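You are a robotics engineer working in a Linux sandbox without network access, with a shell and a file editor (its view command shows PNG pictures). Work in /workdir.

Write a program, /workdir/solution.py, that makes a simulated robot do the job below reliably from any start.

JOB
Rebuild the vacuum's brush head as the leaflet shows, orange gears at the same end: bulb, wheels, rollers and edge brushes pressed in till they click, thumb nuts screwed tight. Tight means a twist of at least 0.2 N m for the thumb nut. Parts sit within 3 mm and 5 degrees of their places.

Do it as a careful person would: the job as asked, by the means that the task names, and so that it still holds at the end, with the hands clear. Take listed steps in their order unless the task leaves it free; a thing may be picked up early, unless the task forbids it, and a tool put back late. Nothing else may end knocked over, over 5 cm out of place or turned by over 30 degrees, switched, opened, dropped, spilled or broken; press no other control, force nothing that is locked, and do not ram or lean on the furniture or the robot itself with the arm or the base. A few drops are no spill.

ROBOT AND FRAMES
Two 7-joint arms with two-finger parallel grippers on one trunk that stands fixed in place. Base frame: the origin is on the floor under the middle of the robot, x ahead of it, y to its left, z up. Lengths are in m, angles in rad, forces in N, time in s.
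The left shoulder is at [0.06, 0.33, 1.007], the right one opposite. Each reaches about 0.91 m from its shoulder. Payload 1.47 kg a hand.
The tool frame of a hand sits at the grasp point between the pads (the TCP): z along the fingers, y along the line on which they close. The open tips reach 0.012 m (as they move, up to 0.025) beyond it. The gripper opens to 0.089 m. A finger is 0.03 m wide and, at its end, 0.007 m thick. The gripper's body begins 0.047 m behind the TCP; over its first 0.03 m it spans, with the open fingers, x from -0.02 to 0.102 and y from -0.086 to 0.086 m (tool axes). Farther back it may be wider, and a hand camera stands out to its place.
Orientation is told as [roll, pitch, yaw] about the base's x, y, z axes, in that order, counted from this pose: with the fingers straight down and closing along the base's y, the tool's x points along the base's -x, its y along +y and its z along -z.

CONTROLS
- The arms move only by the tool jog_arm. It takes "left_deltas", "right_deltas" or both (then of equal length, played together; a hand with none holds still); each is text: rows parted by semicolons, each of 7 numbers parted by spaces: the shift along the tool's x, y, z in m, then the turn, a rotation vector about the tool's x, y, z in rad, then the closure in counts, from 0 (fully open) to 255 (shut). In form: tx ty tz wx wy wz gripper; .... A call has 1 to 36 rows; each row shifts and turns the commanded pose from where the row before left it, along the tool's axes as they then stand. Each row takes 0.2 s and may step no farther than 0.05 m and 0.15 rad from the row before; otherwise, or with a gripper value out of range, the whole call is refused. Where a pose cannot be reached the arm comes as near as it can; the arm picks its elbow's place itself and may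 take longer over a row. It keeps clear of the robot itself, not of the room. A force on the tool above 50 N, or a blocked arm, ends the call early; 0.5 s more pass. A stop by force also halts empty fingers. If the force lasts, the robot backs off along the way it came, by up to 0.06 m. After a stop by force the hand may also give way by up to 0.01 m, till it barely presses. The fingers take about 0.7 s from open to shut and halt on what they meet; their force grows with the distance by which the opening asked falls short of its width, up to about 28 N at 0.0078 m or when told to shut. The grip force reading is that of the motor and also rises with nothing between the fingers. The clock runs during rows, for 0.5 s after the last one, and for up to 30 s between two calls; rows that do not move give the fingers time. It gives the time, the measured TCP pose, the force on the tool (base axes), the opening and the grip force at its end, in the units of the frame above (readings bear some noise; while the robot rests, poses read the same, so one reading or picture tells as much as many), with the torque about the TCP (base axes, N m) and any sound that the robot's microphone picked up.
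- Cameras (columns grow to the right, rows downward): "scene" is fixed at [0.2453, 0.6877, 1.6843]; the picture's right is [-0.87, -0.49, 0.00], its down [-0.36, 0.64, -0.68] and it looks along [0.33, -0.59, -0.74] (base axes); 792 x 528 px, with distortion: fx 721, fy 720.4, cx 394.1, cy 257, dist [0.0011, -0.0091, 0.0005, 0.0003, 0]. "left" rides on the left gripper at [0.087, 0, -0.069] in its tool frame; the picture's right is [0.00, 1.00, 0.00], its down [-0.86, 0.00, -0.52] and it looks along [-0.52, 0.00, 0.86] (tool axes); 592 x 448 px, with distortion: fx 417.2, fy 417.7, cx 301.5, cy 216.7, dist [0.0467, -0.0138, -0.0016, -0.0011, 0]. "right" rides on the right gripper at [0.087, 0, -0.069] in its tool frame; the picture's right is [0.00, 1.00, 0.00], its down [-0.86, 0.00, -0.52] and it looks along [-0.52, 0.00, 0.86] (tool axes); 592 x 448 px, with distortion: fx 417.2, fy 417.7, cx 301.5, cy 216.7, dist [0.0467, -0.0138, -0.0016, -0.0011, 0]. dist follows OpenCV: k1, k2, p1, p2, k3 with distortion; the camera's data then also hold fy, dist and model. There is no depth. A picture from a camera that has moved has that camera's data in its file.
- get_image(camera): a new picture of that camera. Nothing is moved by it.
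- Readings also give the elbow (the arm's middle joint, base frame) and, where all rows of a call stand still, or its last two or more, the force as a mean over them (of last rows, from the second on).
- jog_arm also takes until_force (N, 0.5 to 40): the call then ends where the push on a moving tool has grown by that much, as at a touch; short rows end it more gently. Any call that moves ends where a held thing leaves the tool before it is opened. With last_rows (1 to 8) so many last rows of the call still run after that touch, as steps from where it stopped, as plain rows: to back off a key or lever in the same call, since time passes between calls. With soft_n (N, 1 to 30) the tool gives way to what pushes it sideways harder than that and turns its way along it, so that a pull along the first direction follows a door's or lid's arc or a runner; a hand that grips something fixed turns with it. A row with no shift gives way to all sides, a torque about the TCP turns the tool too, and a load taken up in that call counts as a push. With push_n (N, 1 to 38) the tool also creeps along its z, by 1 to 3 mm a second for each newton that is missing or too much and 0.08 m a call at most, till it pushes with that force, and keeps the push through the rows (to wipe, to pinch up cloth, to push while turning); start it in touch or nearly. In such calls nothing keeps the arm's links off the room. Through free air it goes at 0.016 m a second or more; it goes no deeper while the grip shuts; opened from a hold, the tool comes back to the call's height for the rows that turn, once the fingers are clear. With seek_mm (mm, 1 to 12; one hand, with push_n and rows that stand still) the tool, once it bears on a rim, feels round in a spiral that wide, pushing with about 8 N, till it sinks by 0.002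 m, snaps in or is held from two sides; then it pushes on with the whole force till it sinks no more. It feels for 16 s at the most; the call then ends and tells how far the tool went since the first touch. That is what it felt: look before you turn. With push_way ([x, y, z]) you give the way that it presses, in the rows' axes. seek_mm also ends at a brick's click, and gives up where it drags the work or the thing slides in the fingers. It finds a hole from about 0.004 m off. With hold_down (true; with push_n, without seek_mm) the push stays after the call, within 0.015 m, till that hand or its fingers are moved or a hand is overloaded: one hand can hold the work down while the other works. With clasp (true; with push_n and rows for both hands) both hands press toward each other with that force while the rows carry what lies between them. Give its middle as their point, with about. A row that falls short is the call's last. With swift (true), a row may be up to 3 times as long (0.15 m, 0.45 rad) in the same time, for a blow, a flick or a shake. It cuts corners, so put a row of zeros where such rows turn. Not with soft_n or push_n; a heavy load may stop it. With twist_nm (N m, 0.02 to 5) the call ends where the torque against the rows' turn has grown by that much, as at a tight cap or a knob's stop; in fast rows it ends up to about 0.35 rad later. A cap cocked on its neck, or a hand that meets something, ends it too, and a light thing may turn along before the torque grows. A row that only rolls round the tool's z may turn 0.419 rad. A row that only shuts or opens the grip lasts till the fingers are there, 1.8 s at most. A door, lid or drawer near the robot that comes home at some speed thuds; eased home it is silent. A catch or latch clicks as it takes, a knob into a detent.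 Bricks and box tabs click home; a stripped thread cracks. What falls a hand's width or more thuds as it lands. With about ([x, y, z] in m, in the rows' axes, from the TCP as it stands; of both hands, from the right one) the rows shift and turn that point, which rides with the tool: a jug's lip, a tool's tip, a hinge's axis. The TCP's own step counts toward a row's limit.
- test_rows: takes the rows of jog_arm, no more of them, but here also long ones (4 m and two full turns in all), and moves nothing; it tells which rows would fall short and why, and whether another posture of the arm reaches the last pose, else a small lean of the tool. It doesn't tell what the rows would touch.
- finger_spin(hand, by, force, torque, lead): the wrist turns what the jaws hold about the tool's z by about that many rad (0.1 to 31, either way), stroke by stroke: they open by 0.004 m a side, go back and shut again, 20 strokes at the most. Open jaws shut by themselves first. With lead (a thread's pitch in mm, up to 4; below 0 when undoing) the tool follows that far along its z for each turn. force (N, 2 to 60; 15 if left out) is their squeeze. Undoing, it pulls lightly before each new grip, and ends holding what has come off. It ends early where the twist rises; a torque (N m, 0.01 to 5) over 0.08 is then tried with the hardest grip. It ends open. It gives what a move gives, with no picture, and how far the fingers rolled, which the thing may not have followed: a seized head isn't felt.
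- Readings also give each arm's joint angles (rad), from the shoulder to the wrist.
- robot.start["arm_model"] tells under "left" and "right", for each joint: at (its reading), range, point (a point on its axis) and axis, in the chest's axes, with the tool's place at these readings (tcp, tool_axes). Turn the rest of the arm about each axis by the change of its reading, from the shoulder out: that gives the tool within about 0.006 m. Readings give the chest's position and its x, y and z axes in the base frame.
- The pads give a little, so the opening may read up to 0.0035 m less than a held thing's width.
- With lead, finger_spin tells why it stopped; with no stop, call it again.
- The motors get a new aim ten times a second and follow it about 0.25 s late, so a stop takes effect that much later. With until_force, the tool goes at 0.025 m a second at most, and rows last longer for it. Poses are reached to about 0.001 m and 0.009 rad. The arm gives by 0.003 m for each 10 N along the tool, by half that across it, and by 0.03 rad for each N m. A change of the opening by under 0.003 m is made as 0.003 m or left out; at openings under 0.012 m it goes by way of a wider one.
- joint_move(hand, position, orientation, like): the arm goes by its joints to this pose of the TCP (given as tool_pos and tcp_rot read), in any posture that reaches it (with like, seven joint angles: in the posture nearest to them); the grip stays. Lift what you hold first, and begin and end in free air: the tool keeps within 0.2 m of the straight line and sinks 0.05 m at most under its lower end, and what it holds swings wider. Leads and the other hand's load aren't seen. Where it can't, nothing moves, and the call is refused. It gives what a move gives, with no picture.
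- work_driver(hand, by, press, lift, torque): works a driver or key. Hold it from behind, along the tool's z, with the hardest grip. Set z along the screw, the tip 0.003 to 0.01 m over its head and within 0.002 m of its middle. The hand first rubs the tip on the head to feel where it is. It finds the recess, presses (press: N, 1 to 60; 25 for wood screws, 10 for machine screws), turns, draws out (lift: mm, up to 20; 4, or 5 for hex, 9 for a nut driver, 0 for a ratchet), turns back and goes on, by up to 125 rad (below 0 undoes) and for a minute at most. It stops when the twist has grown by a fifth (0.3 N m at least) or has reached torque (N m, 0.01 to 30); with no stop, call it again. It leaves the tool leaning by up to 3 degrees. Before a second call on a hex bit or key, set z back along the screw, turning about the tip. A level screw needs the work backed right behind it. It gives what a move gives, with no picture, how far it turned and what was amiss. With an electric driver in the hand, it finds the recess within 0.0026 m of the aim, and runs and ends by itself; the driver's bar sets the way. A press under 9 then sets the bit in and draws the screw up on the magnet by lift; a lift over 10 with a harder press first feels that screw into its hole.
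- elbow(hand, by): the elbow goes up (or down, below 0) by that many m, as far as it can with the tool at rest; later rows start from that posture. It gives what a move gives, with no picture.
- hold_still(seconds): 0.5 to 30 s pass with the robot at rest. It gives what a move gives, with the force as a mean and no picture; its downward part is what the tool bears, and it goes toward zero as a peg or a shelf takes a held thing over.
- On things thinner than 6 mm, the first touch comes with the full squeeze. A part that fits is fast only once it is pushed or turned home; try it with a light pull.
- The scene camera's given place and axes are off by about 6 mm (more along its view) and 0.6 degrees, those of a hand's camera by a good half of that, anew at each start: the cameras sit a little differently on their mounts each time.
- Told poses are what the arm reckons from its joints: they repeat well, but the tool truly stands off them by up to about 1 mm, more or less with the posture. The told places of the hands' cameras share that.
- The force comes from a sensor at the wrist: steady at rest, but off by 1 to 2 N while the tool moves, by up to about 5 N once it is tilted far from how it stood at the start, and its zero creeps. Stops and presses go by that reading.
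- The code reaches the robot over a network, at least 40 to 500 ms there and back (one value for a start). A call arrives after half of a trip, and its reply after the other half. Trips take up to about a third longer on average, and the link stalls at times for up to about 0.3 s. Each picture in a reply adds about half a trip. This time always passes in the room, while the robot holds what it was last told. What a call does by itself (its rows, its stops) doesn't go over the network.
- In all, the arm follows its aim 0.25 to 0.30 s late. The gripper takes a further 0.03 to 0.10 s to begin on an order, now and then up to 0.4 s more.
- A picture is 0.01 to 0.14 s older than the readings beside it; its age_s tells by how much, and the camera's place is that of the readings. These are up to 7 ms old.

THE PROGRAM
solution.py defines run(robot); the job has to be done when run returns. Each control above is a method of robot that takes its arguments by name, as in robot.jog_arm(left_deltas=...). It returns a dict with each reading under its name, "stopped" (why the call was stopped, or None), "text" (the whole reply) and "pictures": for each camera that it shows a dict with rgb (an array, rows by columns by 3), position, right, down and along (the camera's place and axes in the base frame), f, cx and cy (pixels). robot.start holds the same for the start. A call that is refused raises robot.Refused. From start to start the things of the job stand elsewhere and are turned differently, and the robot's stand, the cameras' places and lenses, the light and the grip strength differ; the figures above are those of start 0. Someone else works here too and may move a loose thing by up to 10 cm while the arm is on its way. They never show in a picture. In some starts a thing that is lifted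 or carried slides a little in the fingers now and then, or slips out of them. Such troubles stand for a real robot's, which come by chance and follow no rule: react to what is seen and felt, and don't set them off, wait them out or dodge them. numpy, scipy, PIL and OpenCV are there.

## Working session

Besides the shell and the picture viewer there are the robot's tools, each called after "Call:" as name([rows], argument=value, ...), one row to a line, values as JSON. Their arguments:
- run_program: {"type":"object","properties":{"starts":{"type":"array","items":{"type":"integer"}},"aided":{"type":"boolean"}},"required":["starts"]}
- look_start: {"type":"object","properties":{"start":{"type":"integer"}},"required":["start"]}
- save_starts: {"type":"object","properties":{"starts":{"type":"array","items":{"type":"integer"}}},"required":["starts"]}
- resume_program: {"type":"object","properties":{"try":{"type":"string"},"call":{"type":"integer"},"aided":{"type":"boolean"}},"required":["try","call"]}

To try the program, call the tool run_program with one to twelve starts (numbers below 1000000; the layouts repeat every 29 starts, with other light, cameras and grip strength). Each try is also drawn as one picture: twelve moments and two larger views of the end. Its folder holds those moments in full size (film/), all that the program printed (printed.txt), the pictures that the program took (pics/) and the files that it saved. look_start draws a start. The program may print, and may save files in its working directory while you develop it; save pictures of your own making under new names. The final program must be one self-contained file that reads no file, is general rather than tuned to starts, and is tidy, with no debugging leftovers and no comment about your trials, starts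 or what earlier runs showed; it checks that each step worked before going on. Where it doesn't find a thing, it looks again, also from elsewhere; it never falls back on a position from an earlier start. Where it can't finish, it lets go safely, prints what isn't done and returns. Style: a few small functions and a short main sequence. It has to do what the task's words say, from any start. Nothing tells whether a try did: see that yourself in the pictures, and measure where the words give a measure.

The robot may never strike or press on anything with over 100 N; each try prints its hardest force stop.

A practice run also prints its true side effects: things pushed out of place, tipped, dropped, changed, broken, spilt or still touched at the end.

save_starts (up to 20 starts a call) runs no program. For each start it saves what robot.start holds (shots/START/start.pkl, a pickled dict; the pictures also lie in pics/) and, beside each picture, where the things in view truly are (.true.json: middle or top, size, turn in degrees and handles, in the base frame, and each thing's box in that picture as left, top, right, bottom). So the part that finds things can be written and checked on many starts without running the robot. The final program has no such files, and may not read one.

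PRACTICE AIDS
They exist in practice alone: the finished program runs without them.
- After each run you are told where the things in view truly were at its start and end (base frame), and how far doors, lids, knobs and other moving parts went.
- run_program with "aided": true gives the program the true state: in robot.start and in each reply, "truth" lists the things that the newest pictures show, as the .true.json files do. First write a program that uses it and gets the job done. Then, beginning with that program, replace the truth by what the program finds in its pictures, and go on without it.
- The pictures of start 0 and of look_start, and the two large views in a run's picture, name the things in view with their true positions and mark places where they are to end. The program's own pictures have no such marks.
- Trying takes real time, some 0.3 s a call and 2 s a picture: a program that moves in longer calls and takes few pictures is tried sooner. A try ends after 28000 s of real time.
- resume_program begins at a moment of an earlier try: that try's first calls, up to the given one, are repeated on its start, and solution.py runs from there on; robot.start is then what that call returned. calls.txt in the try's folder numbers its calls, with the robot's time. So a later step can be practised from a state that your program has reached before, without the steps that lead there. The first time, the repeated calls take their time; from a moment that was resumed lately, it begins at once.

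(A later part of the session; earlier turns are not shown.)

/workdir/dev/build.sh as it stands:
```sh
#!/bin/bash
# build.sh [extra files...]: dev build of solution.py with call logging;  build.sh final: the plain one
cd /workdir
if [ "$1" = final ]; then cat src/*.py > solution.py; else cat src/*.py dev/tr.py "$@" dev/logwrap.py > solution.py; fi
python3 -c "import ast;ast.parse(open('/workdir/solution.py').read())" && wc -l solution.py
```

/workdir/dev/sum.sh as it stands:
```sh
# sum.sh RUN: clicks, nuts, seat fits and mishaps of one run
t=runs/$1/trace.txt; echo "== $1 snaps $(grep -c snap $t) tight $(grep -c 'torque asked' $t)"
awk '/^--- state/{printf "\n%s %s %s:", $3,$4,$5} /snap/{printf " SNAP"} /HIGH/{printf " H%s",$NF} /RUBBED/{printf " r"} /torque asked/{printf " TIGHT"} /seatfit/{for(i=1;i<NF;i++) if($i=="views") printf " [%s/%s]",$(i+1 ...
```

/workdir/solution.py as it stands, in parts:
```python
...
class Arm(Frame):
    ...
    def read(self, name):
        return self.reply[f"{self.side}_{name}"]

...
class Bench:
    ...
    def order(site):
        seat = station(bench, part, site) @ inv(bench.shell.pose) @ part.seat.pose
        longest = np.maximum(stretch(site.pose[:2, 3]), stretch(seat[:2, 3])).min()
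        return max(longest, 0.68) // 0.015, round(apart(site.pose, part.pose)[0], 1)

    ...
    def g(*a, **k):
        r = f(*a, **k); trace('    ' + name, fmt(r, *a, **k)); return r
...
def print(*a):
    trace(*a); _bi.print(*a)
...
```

```bash
cd /workdir; for r in 427 429 432 433 434 435 436 437 438; do bash dev/sum.sh 029_start$r | head -1;  bash dev/sum.sh 029_start$r | sed -n 3,9p | cut -c1-150 | grep -E "MISHAP| r .* r |hunt|spare"; grep -o "real [0-9]*" runs/029_start$r/trace.txt | tail -1; done; grep -n -i "50 N\|above\|force stop\|exceed" runs/029_start435/trace.txt | cut -c1-300
```

```text
== 029_start427 snaps 7 tight 2
real 4870
== 029_start429 snaps 7 tight 2
179 motor : H8.0 r H6.9 r H7.0 r H7.1 H7.0 H-0.5 [0.52/1.3] [0.55/1.5]
220 lens : H5.1 r H4.9 r H5.2 r H4.7 H4.9 H-0.4 [0.53/0.8] [0.54/1.0]
real 4969
== 029_start432 snaps 7 tight 2
real 4971
== 029_start433 snaps 7 tight 2
33 circuit board: H0.3 [0.23/0.9] [0.25/4.0] hunt
real 6429
== 029_start434 snaps 7 tight 2
197 lens : H5.0 r H5.0 r H4.6 r H4.4 H4.3 H0.1 [0.62/0.7] [0.00/2.4]
real 4481
== 029_start435 snaps 7 tight 2
214 lens : H39.6 r H39.7 r H-0.5 [0.56/0.8] [0.00/2.7]
real 5276
== 029_start436 snaps 7 tight 2
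120 idler gear: H4.0 r H4.0 r H4.0 r H3.8 H3.5 H0.5 [0.58/1.9] [0.58/2.0]
real 5054
== 029_start437 snaps 7 tight 2
198 lens : H4.3 r H4.1 r H4.4 r H4.1 H4.1 H40.0 r H-0.5 [0.50/1.2] [0.00/3.1]
real 5988
== 029_start438 snaps 7 tight 2
real 4751
226:  #121 t313 jog_a L {'push_n': 32, 'soft_n': 1} [565.8, 58.1, 61.0] [-0.2, 1.7, 151.8] F [0.0, 0.4, 2.1] T [-0.01, 0.04, -0.02] w0.0 f22 q3 0.48 row 5 (left hand): the force on the tool passed its limit at 50 N (the [('stops so far', '1, the hardest at 50 N')]
227:  #122 t315 jog_a L {'push_n': 38, 'soft_n': 1} [567.5, 57.7, 60.3] [-0.2, 2.8, 151.7] F [-4.2, 2.2, 34.7] T [0.05, 0.13, 0.0] w0.0 f22 q3 0.47  [('stops so far', '1, the hardest at 50 N')]
228:  #123 t317 jog_a L  [567.6, 57.6, 60.2] [-0.3, 2.8, 151.6] F [-7.1, 4.2, 41.6] T [0.11, 0.25, 0.0] w0.0 f22 q3 0.47  [('stops so far', '1, the hardest at 50 N')]
229:  #124 t318 jog_a L  [567.7, 57.6, 60.2] [-0.3, 2.8, 151.6] F [-8.8, 5.2, 45.3] T [0.14, 0.29, -0.01] w0.0 f22 q3 0.47  [('stops so far', '1, the hardest at 50 N')]
230:  #125 t319 jog_a L  [567.8, 57.5, 60.2] [-0.4, 2.9, 151.7] F [-6.7, 4.8, 43.1] T [0.14, 0.24, -0.02] w0.0 f22 q3 0.47  [('stops so far', '1, the hardest at 50 N')]
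231:  #126 t321 jog_a L  [567.9, 57.4, 60.2] [-0.4, 2.9, 151.7] F [-8.3, 5.9, 46.5] T [0.16, 0.28, 0.01] w0.0 f22 q3 0.47  [('stops so far', '1, the hardest at 50 N')]
232:  #127 t322 jog_a L  [568.0, 57.4, 60.2] [-0.4, 3.0, 151.7] F [-8.2, 5.8, 46.2] T [0.13, 0.26, 0.01] w0.0 f22 q3 0.47  [('stops so far', '1, the hardest at 50 N')]
233:  #128 t323 jog_a L {'push_n': 2, 'soft_n': 1} [560.8, 63.0, 60.5] [-0.2, 1.6, 151.7] F [1.4, -0.5, 4.7] T [-0.01, 0.04, -0.02] w0.0 f22 q3 0.48  [('heard', 'snap'), ('stops so far', '1, the hardest at 50 N')]
234:  #129 t325 jog_a L  [562.5, 61.9, 74.2] [0.0, -0.4, 152.2] F [0.5, -0.3, 0.3] T [0.04, 0.06, -0.02] w0.0 f23 q3 0.48  [('stops so far', '1, the hardest at 50 N')]
240:  #130 t329 jog_a L  [564.4, 386.0, 119.0] [-0.2, 0.2, 91.1] F [0.2, -0.1, 0.8] T [0.02, 0.03, 0.0] w60.1 f0 q3 0.46  [('stops so far', '1, the hardest at 50 N')]
245:  #132 t332 jog_a L  [564.8, 385.9, 78.8] [0.0, -0.2, 91.2] F [0.1, -0.4, 1.0] T [0.05, 0.01, -0.02] w46.1 f0 q3 0.48  [('stops so far', '1, the hardest at 50 N')]
246:  #133 t334 jog_a L {'until_force': 5} [565.8, 386.2, 43.9] [-0.1, -0.3, 91.2] F [0.1, -0.4, 0.9] T [0.05, 0.01, -0.03] w46.1 f0 q3 0.45  [('stops so far', '1, the hardest at 50 N')]
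247:  #134 t335 jog_a L  [565.4, 386.2, 43.6] [0.0, -0.3, 91.2] F [0.0, -0.3, 0.7] T [0.05, 0.05, -0.01] w29.9 f28 q3 0.45  [('stops so far', '1, the hardest at 50 N')]
248:  #135 t337 jog_a L  [565.7, 386.2, 69.2] [0.0, -0.3, 91.2] F [-0.3, -0.5, 0.5] T [0.06, -0.05, -0.02] w29.9 f28 q3 0.47  [('stops so far', '1, the hardest at 50 N')]
249:  #136 t344 jog_a L  [634.6, -38.7, 124.1] [0.0, -0.1, -88.2] F [0.4, -0.3, 0.9] T [0.06, 0.06, 0.0] w29.9 f28   [('stops so far', '1, the hardest at 50 N')]
253:  #138 t348 jog_a L {'until_force': 6} [628.3, -39.9, 74.9] [0.0, -0.1, -88.2] F [0.1, -0.1, 0.3] T [0.02, 0.03, -0.01] w29.9 f28   [('stops so far', '1, the hardest at 50 N')]
256:  #140 t350 jog_a L {'until_force': 6} [628.8, -39.2, 70.7] [0.0, -0.1, -88.7] F [0.2, -0.1, 0.2] T [0.01, 0.03, -0.02] w29.9 f27   [('stops so far', '1, the hardest at 50 N')]
257:  #141 t353 jog_a L {'until_force': 4} [629.4, -39.5, 48.7] [0.0, -0.1, -88.7] F [-0.1, -0.2, 0.8] T [0.05, 0.01, -0.02] w29.9 f28  row 14 (left hand): FORCE; the commanded pose now lies on the row's li [('stops so far', '1, the hardest at 50 N')]
259:  #142 t355 jog_a L  [628.7, -39.7, 48.6] [0.0, -0.1, -88.7] F [0.2, -0.1, 0.8] T [0.02, 0.03, -0.01] w46.1 f0   [('stops so far', '1, the hardest at 50 N')]
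260:  #143 t357 jog_a L  [628.5, -39.5, 74.1] [0.1, -0.1, -88.7] F [0.6, 0.3, 0.2] T [-0.06, 0.08, -0.03] w46.1 f0   [('stops so far', '1, the hardest at 50 N')]
261:  #144 t362 jog_a L  [623.4, -35.4, 126.5] [0.1, 0.3, 146.7] F [0.0, -0.4, 0.4] T [0.04, -0.02, -0.02] w88.9 f0 q3 0.50  [('stops so far', '1, the hardest at 50 N')]
263:  #146 t365 jog_a L  [630.4, -32.3, 126.2] [0.1, 0.1, 72.6] F [0.2, -0.1, 0.7] T [0.01, 0.02, -0.01] w88.9 f0 q3 0.67  [('stops so far', '1, the hardest at 50 N')]
265:  #148 t371 jog_a L  [623.8, -44.3, 126.5] [0.1, -0.2, -138.4] F [0.1, -0.3, 0.4] T [0.02, 0.01, -0.01] w88.9 f0   [('stops so far', '1, the hardest at 50 N')]
276:  #150 t376 jog_a L  [577.5, 272.5, 137.2] [-0.2, -0.1, -179.0] F [0.4, -0.1, 0.0] T [0.04, 0.07, 0.0] w60.1 f0   [('stops so far', '1, the hardest at 50 N')]
281:  #152 t380 jog_a L  [574.2, 273.0, 96.6] [0.1, 0.0, -179.0] F [0.2, -0.5, 0.5] T [0.07, 0.03, 0.0] w28.1 f0   [('stops so far', '1, the hardest at 50 N')]
282:  #153 t382 jog_a L {'until_force': 5} [574.1, 272.8, 60.8] [0.1, 0.0, -179.0] F [-0.2, -0.2, 0.6] T [0.03, -0.03, 0.0] w28.1 f0   [('stops so far', '1, the hardest at 50 N')]
283:  #154 t383 jog_a L  [574.1, 272.6, 61.0] [0.1, 0.0, -179.1] F [-0.2, -0.2, 0.7] T [0.04, -0.02, 0.0] w11.9 f28   [('stops so far', '1, the hardest at 50 N')]
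284:  #155 t385 jog_a L  [574.4, 272.6, 86.0] [0.1, 0.0, -179.1] F [0.3, -0.1, 0.5] T [0.01, 0.05, -0.02] w11.9 f28   [('stops so far', '1, the hardest at 50 N')]
285:  #156 t389 jog_a L  [596.4, -57.7, 135.8] [-0.1, 0.3, -179.0] F [0.2, -0.2, 0.7] T [0.03, 0.03, -0.02] w11.9 f28   [('stops so far', '1, the hardest at 50 N')]
289:  #158 t393 jog_a L {'until_force': 6} [597.0, -56.5, 84.7] [0.1, -0.2, -179.0] F [0.7, -0.1, 0.4] T [0.01, 0.1, -0.01] w11.9 f28 q3 0.41  [('stops so far', '1, the hardest at 50 N')]
292:  #160 t395 jog_a L {'until_force': 6} [597.1, -56.6, 81.4] [0.1, -0.2, -179.0] F [0.6, -0.4, 0.6] T [0.05, 0.09, -0.03] w11.9 f28 q3 0.41  [('stops so far', '1, the hardest at 50 N')]
293:  #161 t397 jog_a L {'until_force': 4} [597.6, -56.2, 74.2] [0.1, -0.2, -178.5] F [0.0, 0.0, 0.4] T [-0.01, -0.01, -0.01] w11.9 f27 q3 0.40 row 6 (left hand): FORCE; the commanded pose now lies on the row's lin [('stops so far', '1, the hardest at 50 N')]
295:  #162 t403 jog_a L {'push_n': 4} [598.0, -57.4, 61.7] [0.5, -0.1, -179.0] F [0.9, -1.5, 3.9] T [-0.09, 0.06, -0.01] w11.9 f28   [('stops so far', '1, the hardest at 50 N')]
296:  #163 t405 jog_a L {'push_n': 2, 'soft_n': 1} [597.8, -57.2, 61.8] [0.4, -0.1, -179.0] F [0.7, -0.7, 1.2] T [-0.11, 0.04, -0.04] w11.9 f28   [('stops so far', '1, the hardest at 50 N')]
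298:  #164 t406 jog_a L {'until_force': 4} [597.9, -57.2, 61.8] [0.3, -0.1, -179.0] F [1.1, -0.6, 0.8] T [-0.05, 0.07, -0.01] w11.9 f28  row 3 (left hand): FORCE; the commanded pose now lies on the row's lin [('stops so far', '1, the hardest at 50 N')]
300:  #165 t408 jog_a L  [597.9, -57.2, 61.9] [0.3, -0.1, -178.5] F [0.2, 0.2, 1.4] T [-0.04, 0.07, 0.0] w17.3 f0   [('stops so far', '1, the hardest at 50 N')]
301:  #166 t410 jog_a L  [597.7, -57.0, 88.4] [0.3, -0.1, -178.5] F [0.5, 0.2, 0.5] T [-0.04, 0.08, -0.01] w17.3 f0   [('stops so far', '1, the hardest at 50 N')]
302:  #167 t412 jog_a L  [595.2, -54.7, 130.3] [-0.2, -0.1, 144.4] F [0.4, -0.2, 0.5] T [0.03, 0.07, -0.01] w88.9 f0 q3 0.50  [('stops so far', '1, the hardest at 50 N')]
304:  #169 t416 jog_a L  [599.0, -53.7, 131.2] [-0.1, 0.0, 69.8] F [0.3, 0.2, 1.1] T [-0.02, 0.06, -0.01] w88.9 f0 q3 0.72  [('stops so far', '1, the hardest at 50 N')]
306:  #171 t422 jog_a L  [595.5, -59.0, 131.2] [-0.1, 0.0, -141.5] F [0.0, -0.6, 0.2] T [0.07, 0.02, -0.01] w88.9 f0   [('stops so far', '1, the hardest at 50 N')]
317:  #173 t427 jog_a L  [573.0, 327.8, 123.1] [0.2, 0.0, -88.9] F [0.5, -0.2, 0.7] T [0.03, 0.09, -0.02] w60.1 f0   [('stops so far', '1, the hardest at 50 N')]
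322:  #175 t431 jog_a L  [573.6, 326.9, 84.0] [-0.1, 0.0, -88.9] F [0.5, 0.0, 0.2] T [0.01, 0.08, -0.02] w42.1 f0   [('stops so far', '1, the hardest at 50 N')]
323:  #176 t433 jog_a L {'until_force': 5} [573.9, 326.9, 48.8] [-0.2, 0.0, -88.9] F [0.3, -0.3, 0.7] T [0.05, 0.05, -0.02] w42.1 f0   [('stops so far', '1, the hardest at 50 N')]
324:  #177 t435 jog_a L  [573.9, 327.0, 49.1] [-0.1, 0.0, -89.2] F [0.6, 0.0, 0.8] T [0.03, 0.08, -0.02] w25.9 f28   [('stops so far', '1, the hardest at 50 N')]
325:  #178 t437 jog_a L  [574.0, 326.7, 73.6] [-0.1, 0.0, -89.2] F [0.2, -0.3, 0.6] T [0.04, 0.04, -0.02] w25.9 f28   [('stops so far', '1, the hardest at 50 N')]
326:  #179 t443 jog_a L  [590.7, 180.5, 124.8] [-0.1, 0.0, 92.1] F [-0.1, -0.1, 0.1] T [0.01, -0.03, -0.01] w25.9 f28 q3 0.45  [('stops so far', '1, the hardest at 50 N')]
330:  #181 t447 jog_a L {'until_force': 6} [595.8, 179.3, 73.8] [0.0, -0.1, 92.2] F [0.3, -0.2, 0.6] T [0.02, 0.06, -0.01] w25.9 f28 q3 0.42  [('stops so far', '1, the hardest at 50 N')]
333:  #183 t449 jog_a L {'until_force': 6} [595.9, 179.7, 69.7] [0.1, -0.1, 92.2] F [0.6, -0.2, 0.5] T [0.02, 0.1, -0.01] w25.9 f28 q3 0.41  [('stops so far', '1, the hardest at 50 N')]
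334:  #184 t452 jog_a L {'until_force': 4} [595.6, 179.3, 49.2] [0.0, -0.1, 92.2] F [0.3, -0.4, 1.0] T [0.05, 0.08, -0.01] w25.9 f28 q3 0.43 row 13 (left hand): FORCE; the commanded pose now lies on the row's li [('stops so far', '1, the hardest at 50 N')]
336:  #185 t454 jog_a L  [595.6, 179.3, 49.2] [0.0, -0.1, 92.2] F [0.4, -0.4, 0.7] T [0.05, 0.08, -0.02] w42.1 f0 q3 0.43  [('stops so far', '1, the hardest at 50 N')]
337:  #186 t456 jog_a L  [595.4, 179.0, 75.0] [0.0, -0.1, 92.2] F [0.2, 0.1, 0.4] T [-0.02, 0.04, -0.03] w42.1 f0 q3 0.45  [('stops so far', '1, the hardest at 50 N')]
338:  #187 t459 jog_a L  [592.5, 180.3, 131.2] [0.2, 0.0, 164.0] F [0.1, -0.1, 0.7] T [0.01, 0.03, -0.01] w88.6 f0   [('stops so far', '1, the hardest at 50 N')]
340:  #189 t463 jog_a L  [595.9, 183.2, 131.2] [-0.1, 0.2, 89.9] F [0.5, -0.3, 0.7] T [0.03, 0.07, -0.02] w88.6 f0 q3 0.47  [('stops so far', '1, the hardest at 50 N')]
342:  #191 t469 jog_a L  [594.0, 176.0, 131.5] [0.0, -0.1, -121.6] F [0.2, -0.5, 0.6] T [0.07, 0.04, -0.02] w88.6 f0   [('stops so far', '1, the hardest at 50 N')]
353:  #193 t474 jog_a L  [757.8, 329.8, 115.6] [0.0, 0.2, -88.8] F [0.7, -0.4, 0.6] T [0.06, 0.12, -0.04] w60.5 f0   [('stops so far', '1, the hardest at 50 N')]
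359:  #195 t477 jog_a L  [752.0, 323.9, 114.4] [0.0, 0.4, -89.4] F [0.6, -0.4, -0.1] T [0.04, 0.1, -0.01] w60.5 f0   [('stops so far', '1, the hardest at 50 N')]
364:  #197 t480 jog_a L  [751.9, 323.7, 74.3] [0.0, 0.4, -89.4] F [0.2, 0.0, 0.2] T [0.0, 0.05, -0.02] w52.6 f0   [('stops so far', '1, the hardest at 50 N')]
365:  #198 t483 jog_a L {'until_force': 5} [751.7, 323.6, 38.5] [-0.1, 0.4, -89.3] F [0.6, -0.4, 0.8] T [0.04, 0.1, -0.01] w52.6 f0   [('stops so far', '1, the hardest at 50 N')]
366:  #199 t484 jog_a L  [751.7, 323.9, 39.1] [0.0, 0.4, -89.3] F [0.4, -0.3, 0.7] T [0.02, 0.03, -0.01] w35.6 f28   [('stops so far', '1, the hardest at 50 N')]
367:  #200 t486 jog_a L  [752.1, 323.7, 64.2] [0.0, 0.4, -89.3] F [0.1, -0.4, -1.4] T [0.04, 0.01, -0.02] w35.6 f29   [('stops so far', '1, the hardest at 50 N')]
368:  #201 t490 jog_a L  [660.8, 12.3, 119.0] [0.1, 0.1, -88.3] F [0.2, -0.5, -2.7] T [0.07, 0.07, 0.0] w35.6 f28   [('stops so far', '1, the hardest at 50 N')]
372:  #203 t494 jog_a L {'until_force': 6} [657.5, 10.7, 62.0] [0.2, -0.1, -88.0] F [0.0, -0.5, -1.5] T [0.06, 0.02, -0.01] w35.6 f28   [('stops so far', '1, the hardest at 50 N')]
375:  #205 t496 jog_a L {'until_force': 6} [657.6, 11.5, 57.1] [0.2, -0.2, -88.0] F [0.5, -0.1, -1.6] T [0.01, 0.08, -0.01] w35.6 f27   [('stops so far', '1, the hardest at 50 N')]
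376:  #206 t499 jog_a L {'until_force': 4} [657.9, 11.2, 43.1] [0.1, -0.1, -88.0] F [0.5, -0.7, -1.3] T [0.04, 0.1, -0.03] w35.6 f28  row 10 (left hand): FORCE; the commanded pose now lies on the row's li [('stops so far', '1, the hardest at 50 N')]
378:  #207 t500 jog_a L  [658.1, 11.2, 43.4] [0.1, -0.1, -88.0] F [0.5, -0.4, 0.5] T [0.04, 0.1, -0.02] w44.6 f0   [('stops so far', '1, the hardest at 50 N')]
379:  #208 t502 jog_a L  [657.7, 11.7, 69.1] [0.1, -0.1, -88.0] F [0.6, 0.1, 0.3] T [-0.02, 0.11, 0.0] w44.6 f0   [('stops so far', '1, the hardest at 50 N')]
380:  #209 t507 jog_a L  [666.3, 7.0, 162.1] [0.1, 0.1, 151.9] F [0.8, -0.4, 0.5] T [0.04, 0.12, -0.03] w88.9 f0   [('stops so far', '1, the hardest at 50 N')]
382:  #211 t510 jog_a L  [655.0, 1.3, 162.0] [0.1, 0.2, 77.6] F [0.5, -0.3, 0.9] T [0.04, 0.08, -0.02] w88.9 f0 q3 0.52  [('stops so far', '1, the hardest at 50 N')]
384:  #213 t516 jog_a L  [664.1, 19.3, 162.2] [0.0, -0.3, -133.5] F [0.5, -0.2, 0.6] T [0.04, 0.08, 0.0] w88.9 f0   [('stops so far', '1, the hardest at 50 N')]
391:  #215 t522 jog_a L  [513.3, 227.3, 140.9] [0.2, 0.0, -177.2] F [0.3, -0.2, 0.5] T [0.03, 0.07, -0.01] w59.8 f0   [('stops so far', '1, the hardest at 50 N')]
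394:  #217 t524 jog_a L  [510.0, 238.0, 65.6] [-0.1, -0.3, 180.0] F [0.2, -0.9, 0.5] T [0.12, 0.03, -0.01] w18.4 f0   [('stops so far', '1, the hardest at 50 N')]
395:  #218 t526 jog_a L {'until_force': 5} [510.0, 238.1, 31.1] [-0.1, -0.2, -180.0] F [0.0, -0.6, 0.6] T [0.08, 0.0, -0.01] w18.4 f0   [('stops so far', '1, the hardest at 50 N')]
396:  #219 t528 jog_a L  [509.7, 237.8, 30.8] [-0.2, 0.2, 179.7] F [-1.1, -1.3, 0.3] T [0.0, -0.11, -0.17] w3.2 f25   [('stops so far', '1, the hardest at 50 N')]
397:  #220 t529 jog_a L {'until_force': 20} [512.2, 241.3, 30.7] [-0.2, 0.2, 179.8] F [0.0, -1.3, 0.6] T [0.02, -0.02, -0.12] w2.9 f25   [('stops so far', '1, the hardest at 50 N')]
398:  #221 t530 jog_a L  [512.2, 241.3, 30.7] [-0.2, 0.2, -179.6] F [0.3, -0.2, 0.4] T [0.02, 0.06, -0.01] w18.0 f0   [('stops so far', '1, the hardest at 50 N')]
399:  #222 t532 jog_a L  [512.3, 241.0, 61.6] [-0.2, 0.2, -179.7] F [0.0, -0.5, 0.5] T [0.06, 0.02, -0.01] w18.0 f0   [('stops so far', '1, the hardest at 50 N')]
400:  #223 t534 jog_a L  [512.9, 241.9, 140.9] [-0.2, 0.1, -179.7] F [0.2, -0.1, 0.6] T [0.0, 0.04, 0.0] w18.0 f0   [('stops so far', '1, the hardest at 50 N')]
401:  #224 t535 jog_a L  [513.0, 241.8, 141.1] [-0.2, 0.2, -179.7] F [0.3, -0.2, 0.5] T [0.02, 0.05, -0.01] w60.1 f0   [('stops so far', '1, the hardest at 50 N')]
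406:  #226 t541 jog_a L  [532.1, 155.7, 166.3] [0.3, 0.1, 91.9] F [0.3, -0.1, 0.5] T [0.0, 0.05, -0.01] w60.1 f0   [('stops so far', '1, the hardest at 50 N')]
409:  #228 t544 jog_a L  [535.1, 157.6, 90.1] [0.1, 0.0, 91.9] F [-0.2, -0.6, 0.2] T [0.09, -0.01, -0.02] w18.0 f0   [('stops so far', '1, the hardest at 50 N')]
410:  #229 t546 jog_a L {'until_force': 5} [535.2, 158.3, 55.1] [0.1, 0.0, 91.9] F [0.3, -0.2, 0.5] T [0.01, 0.04, 0.0] w18.0 f0   [('stops so far', '1, the hardest at 50 N')]
< truncated lines 107-410 >
...5, 0.03, -0.06] w29.9 f28   [('stops so far', '1, the hardest at 50 N')]
1018:  #624 t1766 jog_a L {'until_force': 6} [542.0, -149.2, 32.2] [-0.3, 45.4, -135.2] F [-0.4, 0.2, 0.5] T [-0.1, 0.01, -0.04] w29.9 f28   [('stops so far', '1, the hardest at 50 N')]
1019:  #625 t1767 jog_a L {'until_force': 6} [542.0, -149.2, 29.1] [0.4, 45.2, -134.7] F [0.4, 0.3, 0.6] T [-0.1, 0.11, 0.01] w29.9 f28   [('stops so far', '1, the hardest at 50 N')]
1020:  #626 t1769 jog_a L {'until_force': 4} [541.6, -149.2, 28.9] [0.3, 45.2, -134.8] F [0.1, 0.5, 1.1] T [-0.07, 0.12, 0.02] w29.9 f28  row 3 (left hand): FORCE; the commanded pose now lies on the row's lin [('stops so far', '1, the hardest at 50 N')]
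1022:  #627 t1770 jog_a L  [541.6, -149.2, 28.8] [0.3, 45.2, -134.8] F [0.2, 0.2, 0.5] T [-0.09, 0.09, 0.0] w44.6 f0   [('stops so far', '1, the hardest at 50 N')]
1023:  #628 t1772 jog_a L  [528.9, -162.2, 46.9] [0.3, 45.2, -134.8] F [-0.2, 0.2, 0.0] T [-0.06, 0.0, -0.03] w44.6 f0   [('stops so far', '1, the hardest at 50 N')]
1026:  #629 t1778 jog_a L  [668.1, 112.9, 182.8] [0.0, -0.1, 90.8] F [0.0, -0.1, 1.3] T [0.03, 0.03, -0.01] w60.1 f0   [('stops so far', '1, the hardest at 50 N')]
1029:  #631 t1783 jog_a L  [667.8, 113.4, 107.5] [0.4, 0.1, 90.9] F [-0.8, -0.2, 1.0] T [0.04, -0.11, -0.01] w17.6 f0   [('stops so far', '1, the hardest at 50 N')]
1030:  #632 t1785 jog_a L {'until_force': 5} [668.1, 113.0, 73.9] [0.2, 0.1, 90.9] F [-1.2, 0.0, 3.1] T [0.06, -0.04, -0.01] w17.6 f0   [('stops so far', '1, the hardest at 50 N')]
1031:  #633 t1786 jog_a L  [667.8, 112.8, 73.8] [0.2, 0.1, 90.4] F [-1.6, 0.2, 3.5] T [0.05, -0.1, -0.28] w10.8 f28   [('stops so far', '1, the hardest at 50 N')]
1032:  #634 t1788 jog_a L {'until_force': 20} [669.6, 83.0, 73.8] [0.0, 0.0, 90.6] F [-0.5, 3.4, 4.0] T [-0.03, 0.01, 0.05] w10.8 f28   [('stops so far', '1, the hardest at 50 N')]
1033:  #635 t1790 jog_a L  [669.4, 82.9, 73.9] [0.0, 0.0, 90.5] F [-0.5, -0.5, 1.4] T [0.02, -0.03, -0.02] w18.4 f0   [('stops so far', '1, the hardest at 50 N')]
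1034:  #636 t1792 jog_a L  [668.5, 79.8, 103.2] [0.1, 0.0, 90.0] F [-0.2, -0.2, 1.0] T [0.02, -0.03, -0.01] w18.4 f0   [('stops so far', '1, the hardest at 50 N')]
1035:  #637 t1793 jog_a L  [668.0, 80.4, 183.1] [0.0, 0.0, 90.0] F [-0.3, -1.0, 1.1] T [0.14, -0.04, -0.02] w18.4 f0   [('stops so far', '1, the hardest at 50 N')]
1036:  #638 t1795 jog_a L  [668.0, 80.2, 183.4] [0.1, 0.0, 90.0] F [-0.1, -0.4, 0.8] T [0.05, -0.01, -0.01] w59.8 f0   [('stops so far', '1, the hardest at 50 N')]
1040:  #640 t1801 jog_a L  [417.7, 418.8, 230.5] [0.1, 0.4, -179.9] F [-0.5, 0.0, 1.0] T [0.01, -0.05, -0.02] w59.8 f0   [('stops so far', '1, the hardest at 50 N')]
1041:  #641 t1805 jog_a R  [595.0, -120.5, 242.0] [-0.3, 0.2, -158.6] F [-1.2, 0.6, -0.9] T [-0.1, -0.15, -0.04] w88.9 f0   [('stops so far', '1, the hardest at 50 N')]
1043:  #643 t1809 jog_a R  [581.0, -168.7, 238.9] [-0.1, 0.1, 127.4] F [-1.2, 0.6, -0.9] T [-0.11, -0.15, -0.04] w88.9 f0   [('stops so far', '1, the hardest at 50 N')]
1045:  #645 t1814 jog_a R  [551.4, -93.6, 238.4] [0.1, -0.3, -84.1] F [-1.1, 0.3, -1.1] T [-0.08, -0.14, -0.03] w88.9 f0 q3 0.46  [('stops so far', '1, the hardest at 50 N')]
1048:  #647 t1818 jog_a R  [545.8, -139.1, 99.8] [0.0, -0.4, -158.6] F [-1.3, 0.4, -0.8] T [-0.07, -0.16, -0.04] w88.9 f0   [('stops so far', '1, the hardest at 50 N')]
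1050:  #649 t1823 jog_a R  [550.1, -127.3, 102.3] [0.2, 0.0, 126.9] F [-1.0, 0.8, -1.0] T [-0.13, -0.12, -0.03] w88.9 f0   [('stops so far', '1, the hardest at 50 N')]
1052:  #651 t1829 jog_a R  [556.2, -146.2, 101.2] [0.1, -0.1, -84.1] F [-1.3, 0.8, -0.6] T [-0.14, -0.17, -0.04] w88.9 f0 q3 0.45  [('stops so far', '1, the hardest at 50 N')]
1057:  #653 t1841 jog_a R  [419.1, -419.9, 228.7] [-0.3, 0.0, -179.9] F [-1.2, 0.6, -1.4] T [-0.12, -0.15, -0.04] w88.9 f0   [('stops so far', '1, the hardest at 50 N')]
1058:  #654 t1844 jog_a L  [560.3, -136.3, 107.3] [-3.4, -1.4, -135.3] F [-0.7, 0.1, 0.1] T [-0.03, -0.08, -0.01] w59.8 f0   [('stops so far', '1, the hardest at 50 N')]
1059:  #655 t1846 jog_a L  [559.8, -136.9, 110.3] [-2.9, -1.3, -135.3] F [-0.9, -0.5, 0.9] T [0.07, -0.12, -0.01] w59.8 f0   [('stops so far', '1, the hardest at 50 N')]
1063:  #657 t1848 jog_a L  [559.5, -135.9, 70.8] [-2.9, -1.3, -135.3] F [-0.5, -0.1, 0.9] T [0.01, -0.07, -0.02] w45.7 f0   [('stops so far', '1, the hardest at 50 N')]
1064:  #658 t1850 jog_a L {'until_force': 5} [557.5, -135.3, 35.7] [-2.9, -1.3, -135.3] F [-0.6, -0.2, 1.2] T [0.02, -0.09, -0.03] w45.7 f0   [('stops so far', '1, the hardest at 50 N')]
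1065:  #659 t1851 jog_a L  [557.3, -135.4, 35.8] [-2.9, -1.3, -135.3] F [-0.6, -0.1, 1.4] T [0.01, -0.08, -0.03] w29.9 f28   [('stops so far', '1, the hardest at 50 N')]
1066:  #660 t1853 jog_a L  [557.4, -135.7, 60.4] [-2.9, -1.3, -135.3] F [-0.7, 0.0, 1.0] T [0.01, -0.08, -0.03] w29.9 f28   [('stops so far', '1, the hardest at 50 N')]
1067:  #661 t1858 jog_a L  [631.2, 164.6, 157.6] [0.1, 0.1, 91.9] F [-0.4, 0.2, 1.2] T [-0.02, -0.05, -0.02] w29.9 f28 q3 0.81  [('stops so far', '1, the hardest at 50 N')]
1071:  #663 t1864 jog_a L {'until_force': 6} [633.0, 165.1, 98.8] [0.1, 0.0, 91.5] F [-0.3, -0.2, 1.0] T [0.02, -0.04, -0.02] w29.9 f28 q3 0.76  [('stops so far', '1, the hardest at 50 N')]
1074:  #665 t1865 jog_a L {'until_force': 6} [633.2, 165.2, 95.8] [0.1, 0.0, 91.5] F [-0.4, -0.1, 1.4] T [0.01, -0.04, -0.03] w29.9 f28 q3 0.76  [('stops so far', '1, the hardest at 50 N')]
1075:  #666 t1867 jog_a L {'until_force': 4} [633.2, 164.8, 91.0] [0.1, 0.0, 91.5] F [-0.8, -0.1, 1.7] T [0.05, -0.07, -0.01] w29.9 f28 q3 0.75 row 5 (left hand): FORCE; the commanded pose now lies on the row's lin [('stops so far', '1, the hardest at 50 N')]
1077:  #667 t1874 jog_a L {'push_n': 4} [633.3, 164.0, 85.8] [-0.1, 0.0, 91.4] F [-0.9, -2.6, 3.7] T [-0.06, -0.01, -0.05] w29.9 f28 q3 0.74  [('stops so far', '1, the hardest at 50 N')]
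1078:  #668 t1875 jog_a L {'push_n': 2, 'soft_n': 1} [633.2, 164.0, 85.9] [-0.1, -0.1, 91.5] F [-0.1, -1.2, 1.9] T [-0.03, -0.02, -0.04] w29.9 f28 q3 0.74  [('stops so far', '1, the hardest at 50 N')]
1080:  #669 t1877 jog_a L {'until_force': 4} [633.3, 164.0, 85.9] [-0.1, -0.1, 91.5] F [-0.3, -0.5, 2.2] T [0.02, 0.02, -0.03] w29.9 f28 q3 0.74 row 3 (left hand): FORCE; the commanded pose now lies on the row's lin [('stops so far', '1, the hardest at 50 N')]
1082:  #670 t1883 jog_a L {'push_n': 4} [632.5, 163.9, 85.7] [-0.3, -0.2, 91.7] F [-0.7, 0.1, 3.5] T [0.09, 0.02, -0.03] w29.9 f28 q3 0.73  [('stops so far', '1, the hardest at 50 N')]
1083:  #671 t1885 jog_a L {'push_n': 2, 'soft_n': 1} [632.4, 163.9, 85.8] [-0.3, -0.2, 91.7] F [-0.3, -0.6, 1.6] T [0.09, 0.0, -0.03] w29.9 f28 q3 0.73  [('stops so far', '1, the hardest at 50 N')]
1085:  #672 t1886 jog_a L {'until_force': 4} [632.5, 164.0, 85.8] [-0.3, -0.2, 91.7] F [-0.6, -0.6, 1.6] T [0.11, 0.01, -0.03] w29.9 f28 q3 0.73 row 3 (left hand): FORCE; the commanded pose now lies on the row's lin [('stops so far', '1, the hardest at 50 N')]
1087:  #673 t1893 jog_a L {'push_n': 4} [632.8, 162.7, 85.4] [-0.2, -0.1, 91.7] F [-0.3, -1.2, 3.5] T [0.0, -0.08, -0.04] w29.9 f28 q3 0.72  [('stops so far', '1, the hardest at 50 N')]
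1088:  #674 t1895 jog_a L {'push_n': 2, 'soft_n': 1} [633.1, 162.7, 85.5] [-0.1, -0.1, 91.6] F [-1.1, -1.3, 2.1] T [-0.02, -0.03, -0.04] w29.9 f28 q3 0.72  [('stops so far', '1, the hardest at 50 N')]
1090:  #675 t1896 jog_a L {'until_force': 4} [633.3, 162.7, 85.5] [-0.1, -0.1, 91.7] F [-0.6, -0.6, 1.6] T [-0.05, -0.01, -0.02] w29.9 f28 q3 0.72 row 3 (left hand): FORCE; the commanded pose now lies on the row's lin [('stops so far', '1, the hardest at 50 N')]
1092:  #676 t1897 jog_a L  [633.4, 163.2, 85.4] [-0.1, -0.1, 91.7] F [0.0, -0.1, 0.9] T [0.0, 0.02, -0.02] w44.6 f0 q3 0.72  [('stops so far', '1, the hardest at 50 N')]
1093:  #677 t1899 jog_a L  [633.8, 163.1, 111.3] [-0.2, -0.1, 91.7] F [-0.3, 0.3, 1.0] T [-0.06, -0.01, -0.02] w44.6 f0 q3 0.74  [('stops so far', '1, the hardest at 50 N')]
1094:  #678 t1902 jog_a L  [627.1, 167.4, 156.5] [0.1, 0.0, 164.0] F [0.0, -0.2, 1.0] T [0.04, 0.03, -0.03] w88.9 f0 q3 0.53  [('stops so far', '1, the hardest at 50 N')]
1096:  #680 t1906 jog_a L  [632.8, 172.1, 156.8] [0.0, 0.1, 89.3] F [-0.5, -0.3, 1.3] T [0.05, -0.06, -0.02] w88.9 f0 q3 0.76  [('stops so far', '1, the hardest at 50 N')]
1098:  #682 t1911 jog_a L  [629.8, 161.2, 156.6] [0.0, -0.2, -121.3] F [-0.1, -0.3, 1.0] T [0.05, 0.01, -0.02] w88.9 f0   [('stops so far', '1, the hardest at 50 N')]
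1104:  #684 t1920 jog_a L  [631.7, 165.3, 106.9] [0.1, 0.4, 92.0] F [-0.1, -0.4, 0.5] T [0.05, 0.0, -0.04] w0.0 f22 q3 0.74  [('stops so far', '1, the hardest at 50 N')]
1105:  #685 t1922 jog_a L {'until_force': 4} [632.2, 165.0, 93.4] [0.1, 0.4, 92.2] F [-0.7, -0.5, 1.5] T [0.08, -0.06, -0.02] w0.0 f22 q3 0.73 row 7 (left hand): FORCE; the commanded pose now lies on the row's lin [('stops so far', '1, the hardest at 50 N')]
1106:  #686 t1924 jog_a L {'push_n': 15, 'soft_n': 1} [632.1, 164.9, 93.1] [-0.3, 0.3, 92.2] F [-1.8, 0.3, 13.4] T [0.1, -0.01, -0.03] w0.0 f22 q3 0.73  [('stops so far', '1, the hardest at 50 N')]
1107:  #687 t1926 jog_a L {'push_n': 24, 'soft_n': 1} [631.5, 165.4, 91.9] [-0.9, 0.5, 92.2] F [-0.8, 0.7, 23.1] T [0.08, 0.03, -0.05] w0.0 f22 q3 0.73  [('heard', 'snap'), ('stops so far', '1, the hardest at 50 N')]
1108:  #688 t1928 jog_a L {'push_n': 2, 'soft_n': 1} [628.8, 166.0, 92.1] [0.3, 0.1, 92.1] F [0.8, -2.1, 3.9] T [0.05, 0.0, -0.03] w0.0 f22 q3 0.72  [('stops so far', '1, the hardest at 50 N')]
1109:  #689 t1929 jog_a L  [631.2, 166.7, 116.1] [0.4, 0.0, 92.6] F [-0.7, -0.2, 1.2] T [0.04, -0.09, -0.02] w0.0 f22 q3 0.74  [('stops so far', '1, the hardest at 50 N')]
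1111:  #690 t1932 jog_a L  [673.3, 41.5, 183.8] [-0.1, 0.3, 92.6] F [-0.1, 0.0, 1.6] T [0.0, 0.02, -0.01] w60.1 f0 q3 0.66  [('stops so far', '1, the hardest at 50 N')]
1114:  #692 t1938 jog_a L  [668.6, 37.9, 108.1] [0.0, -0.1, 92.6] F [-0.7, 0.3, 1.5] T [-0.04, -0.1, -0.03] w18.4 f0 q3 0.64  [('stops so far', '1, the hardest at 50 N')]
1115:  #693 t1940 jog_a L {'until_force': 5} [670.0, 38.9, 73.9] [0.0, -0.1, 92.6] F [-0.8, -0.8, 1.9] T [0.08, -0.06, -0.02] w18.4 f0 q3 0.66  [('stops so far', '1, the hardest at 50 N')]
1116:  #694 t1941 jog_a L  [669.8, 38.9, 73.8] [0.1, -0.1, 92.2] F [-1.5, -0.6, 1.6] T [0.13, -0.1, -0.27] w10.8 f28 q3 0.66  [('stops so far', '1, the hardest at 50 N')]
1117:  #695 t1946 jog_a L {'until_force': 20} [614.3, -54.9, 74.0] [-0.1, -0.2, 90.2] F [-0.7, 1.0, 1.9] T [0.26, -0.02, -0.02] w10.8 f28 q3 0.66  [('stops so far', '1, the hardest at 50 N')]
1118:  #696 t1948 jog_a L  [614.3, -55.0, 74.1] [-0.1, -0.2, 90.1] F [-0.6, -0.6, 1.2] T [0.05, -0.05, -0.03] w18.4 f0 q3 0.66  [('stops so far', '1, the hardest at 50 N')]
1119:  #697 t1949 jog_a L  [615.2, -54.7, 104.0] [-0.1, -0.2, 90.2] F [-0.4, -0.5, 1.3] T [0.08, -0.05, -0.03] w18.4 f0 q3 0.67  [('stops so far', '1, the hardest at 50 N')]
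1120:  #698 t1951 jog_a L  [615.4, -53.8, 183.7] [-0.1, -0.1, 90.1] F [-0.2, 0.0, 1.7] T [-0.01, -0.02, -0.02] w18.4 f0 q3 0.67  [('stops so far', '1, the hardest at 50 N')]
1121:  #699 t1952 jog_a L  [615.4, -53.9, 183.7] [-0.1, -0.2, 90.1] F [0.0, 0.0, 1.2] T [0.01, 0.01, -0.02] w60.5 f0 q3 0.67  [('stops so far', '1, the hardest at 50 N')]
1125:  #701 t1962 jog_a L  [463.9, 486.9, 138.9] [0.0, -0.2, -89.1] F [-0.3, -0.5, 1.2] T [0.09, -0.03, -0.02] w60.5 f0   [('stops so far', '1, the hardest at 50 N')]
1128:  #703 t1964 jog_a L  [464.2, 490.1, 64.8] [0.1, -0.1, -88.6] F [0.1, -0.8, 1.5] T [0.11, 0.02, -0.01] w18.4 f0   [('stops so far', '1, the hardest at 50 N')]
1129:  #704 t1967 jog_a L {'until_force': 5} [464.1, 490.0, 29.8] [-0.1, -0.1, -88.6] F [-0.1, -0.5, 1.2] T [0.07, 0.01, -0.01] w18.4 f0   [('stops so far', '1, the hardest at 50 N')]
1130:  #705 t1968 jog_a L  [464.2, 489.7, 29.9] [-0.1, -0.1, -89.0] F [-0.1, -1.5, 1.5] T [-0.03, -0.05, -0.26] w3.2 f26   [('stops so far', '1, the hardest at 50 N')]
1131:  #706 t1976 jog_a L {'until_force': 20} [536.0, 326.3, 29.9] [-0.1, 0.2, -86.9] F [-0.5, 0.5, 1.5] T [0.07, 0.02, 0.17] w3.2 f25   [('stops so far', '1, the hardest at 50 N')]
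1132:  #707 t1977 jog_a L  [535.9, 326.5, 30.0] [-0.1, 0.2, -87.0] F [-0.2, -0.2, 1.4] T [0.04, 0.0, -0.01] w18.0 f0   [('stops so far', '1, the hardest at 50 N')]
1133:  #708 t1979 jog_a L  [535.9, 326.9, 59.5] [-0.1, 0.2, -87.0] F [-0.2, -0.9, 1.2] T [0.14, -0.01, -0.01] w18.0 f0   [('stops so far', '1, the hardest at 50 N')]
1134:  #709 t1980 jog_a L  [535.4, 327.6, 138.9] [-0.1, 0.2, -87.0] F [0.1, -0.5, 0.7] T [0.08, 0.06, 0.0] w18.0 f0   [('stops so far', '1, the hardest at 50 N')]
1135:  #710 t1982 jog_a L  [535.6, 327.3, 139.9] [-0.1, 0.2, -87.0] F [0.0, -0.5, 1.1] T [0.07, 0.03, -0.02] w60.1 f0   [('stops so far', '1, the hardest at 50 N')]
1139:  #712 t1987 jog_a L  [419.9, 420.6, 229.4] [0.3, 0.2, 179.9] F [-0.2, -0.5, 1.2] T [0.07, 0.0, -0.02] w60.1 f0   [('stops so far', '1, the hardest at 50 N')]
1140:  #713 t1989 jog_a R  [625.0, -571.9, 140.1] [0.1, -0.1, 179.8] F [-1.1, 0.5, -0.3] T [-0.1, -0.14, -0.04] w60.1 f0   [('stops so far', '1, the hardest at 50 N')]
1143:  #715 t1992 jog_a R  [629.4, -571.3, 65.7] [-0.2, -0.1, 179.8] F [-0.9, 0.7, -0.3] T [-0.12, -0.11, -0.04] w18.0 f0   [('stops so far', '1, the hardest at 50 N')]
1144:  #716 t1994 jog_a R {'until_force': 5} [629.4, -571.6, 30.3] [0.0, -0.1, 179.4] F [-1.0, 0.8, -0.3] T [-0.15, -0.12, -0.03] w18.0 f0   [('stops so far', '1, the hardest at 50 N')]
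1145:  #717 t1995 jog_a R  [629.5, -571.6, 30.5] [0.0, -0.1, 179.8] F [-1.3, 0.8, -0.3] T [-0.14, -0.04, 0.18] w3.2 f26   [('stops so far', '1, the hardest at 50 N')]
1146:  #718 t1998 jog_a R {'until_force': 20} [636.7, -529.3, 30.3] [0.0, 0.3, 179.3] F [-0.7, -0.4, 0.0] T [-0.15, 0.15, -0.1] w2.9 f26   [('stops so far', '1, the hardest at 50 N')]
1147:  #719 t1999 jog_a R  [636.7, -529.3, 30.3] [0.0, 0.3, 179.3] F [-0.8, 0.8, -0.5] T [-0.14, -0.1, -0.03] w18.0 f0   [('stops so far', '1, the hardest at 50 N')]
1148:  #720 t2000 jog_a R  [636.4, -529.1, 60.5] [0.0, 0.2, 179.3] F [-1.1, 0.9, -0.9] T [-0.15, -0.13, -0.04] w18.0 f0   [('stops so far', '1, the hardest at 50 N')]
1149:  #721 t2002 jog_a R  [636.4, -529.1, 140.8] [0.0, 0.3, 179.3] F [-1.0, 0.7, -0.4] T [-0.14, -0.12, -0.04] w18.0 f0   [('stops so far', '1, the hardest at 50 N')]
1150:  #722 t2004 jog_a R  [636.4, -529.4, 140.5] [0.0, 0.2, 179.3] F [-1.0, 0.9, -0.5] T [-0.15, -0.13, -0.04] w60.1 f0   [('stops so far', '1, the hardest at 50 N')]
1154:  #724 t2005 jog_a L  [420.3, 420.5, 229.7] [0.3, 0.1, -179.9] F [-0.4, -0.3, 1.6] T [0.05, -0.04, -0.01] w60.1 f0   [('stops so far', '1, the hardest at 50 N')]
1155:  #725 t2007 jog_a R  [636.5, -529.0, 194.6] [0.0, 0.2, 179.3] F [-0.9, 0.8, -0.7] T [-0.13, -0.1, -0.03] w60.1 f0   [('stops so far', '1, the hardest at 50 N')]
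```

```bash
cd /workdir; dev/build.sh final; head -30 solution.py | cut -c1-170; python3 -m pyflakes solution.py 2>&1 | head; grep -n -i -E "debug|trial|earlier run|start [0-9]|TODO:|open\(|pickle|truth|trace\(|print\(" solution.py | cut -c1-170; python3 - <<'E'
import ast,re
s=open('/workdir/solution.py').read();t=ast.parse(s)
names=[n.name for n in ast.walk(t) if isinstance(n,(ast.FunctionDef,ast.ClassDef))]+[x.id for n in t.body if isinstance(n,ast.Assign) for g in n.targets for x in ast.walk(g) if isinstance(x,ast.Name)]
print('unused:',[n for n in names if len(re.findall(r'\b'+n+r'\b',s))<2])
E
OMP_NUM_THREADS=1 timeout 100 python3 /tmp/dry.py 1 2>&1 | grep -v "jog\|pic\|JOINT" | tail -3; cp -r src /tmp/src_031
```

```text
1816 solution.py
import functools
import itertools
from collections import namedtuple

import cv2
import numpy as np
from scipy.spatial import KDTree
from scipy.spatial.transform import Rotation

MM = 1e-3
TABLE = 0.75                                 # height of the table top
DOWN = np.diag([-1.0, 1.0, -1.0, 1.0])       # a hand with its fingers straight down
X, Y, Z = range(3)


class Trouble(Exception):
    """A step did not work out."""


# ---------------------------------------------------------------- poses (4 x 4, metres)

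def shift(x=0.0, y=0.0, z=0.0):
    pose = np.eye(4)
    pose[:3, 3] = x, y, z
    return pose


def turn(x=0.0, y=0.0, z=0.0):
    pose = np.eye(4)
    pose[:3, :3] = cv2.Rodrigues(np.array([x, y, z], float))[0]
python3.13: No module named pyflakes
538:    return np.sort(np.linalg.eigvals(np.linalg.solve(sought, found)).real) @ [0.7, 0.3] if strict else found.trace() / sought.trace()
1775:            print(f"Mishap: {trouble}.")
1813:        print(f"Stopped: {trouble}.")
1816:    print(f"Not done: {', '.join(todo.values())}." if todo else "The brush head is rebuilt.")
unused: ['run']
===== 1 thumb nut
TAKE SEAT r Y(26, -4.5, (0, 0, 0), 0) lean 0>0 open 16
RESULT True
```

```bash
cd /workdir; python3 - <<'E'
s=open('src/a_geom.py').read()
doc='''"""Rebuild the vacuum's brush head in the leaflet's order.

Things are found by fitting their shapes to the hand cameras' pictures. The shell and the trays are slid within reach;
each part is then picked, seated by touch, pressed till it clicks or screwed tight, and checked. The trays are put back last.
"""
'''
if not s.startswith('"""'): open('src/a_geom.py','w').write(doc+s)
E
dev/build.sh final; cp src/* /tmp/src_031/; cp solution.py /tmp/final_031.py; python3 -c "
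import runpy;g=runpy.run_path('/workdir/solution.py');print(callable(g['run']))"
```

```text
1821 solution.py
True
```

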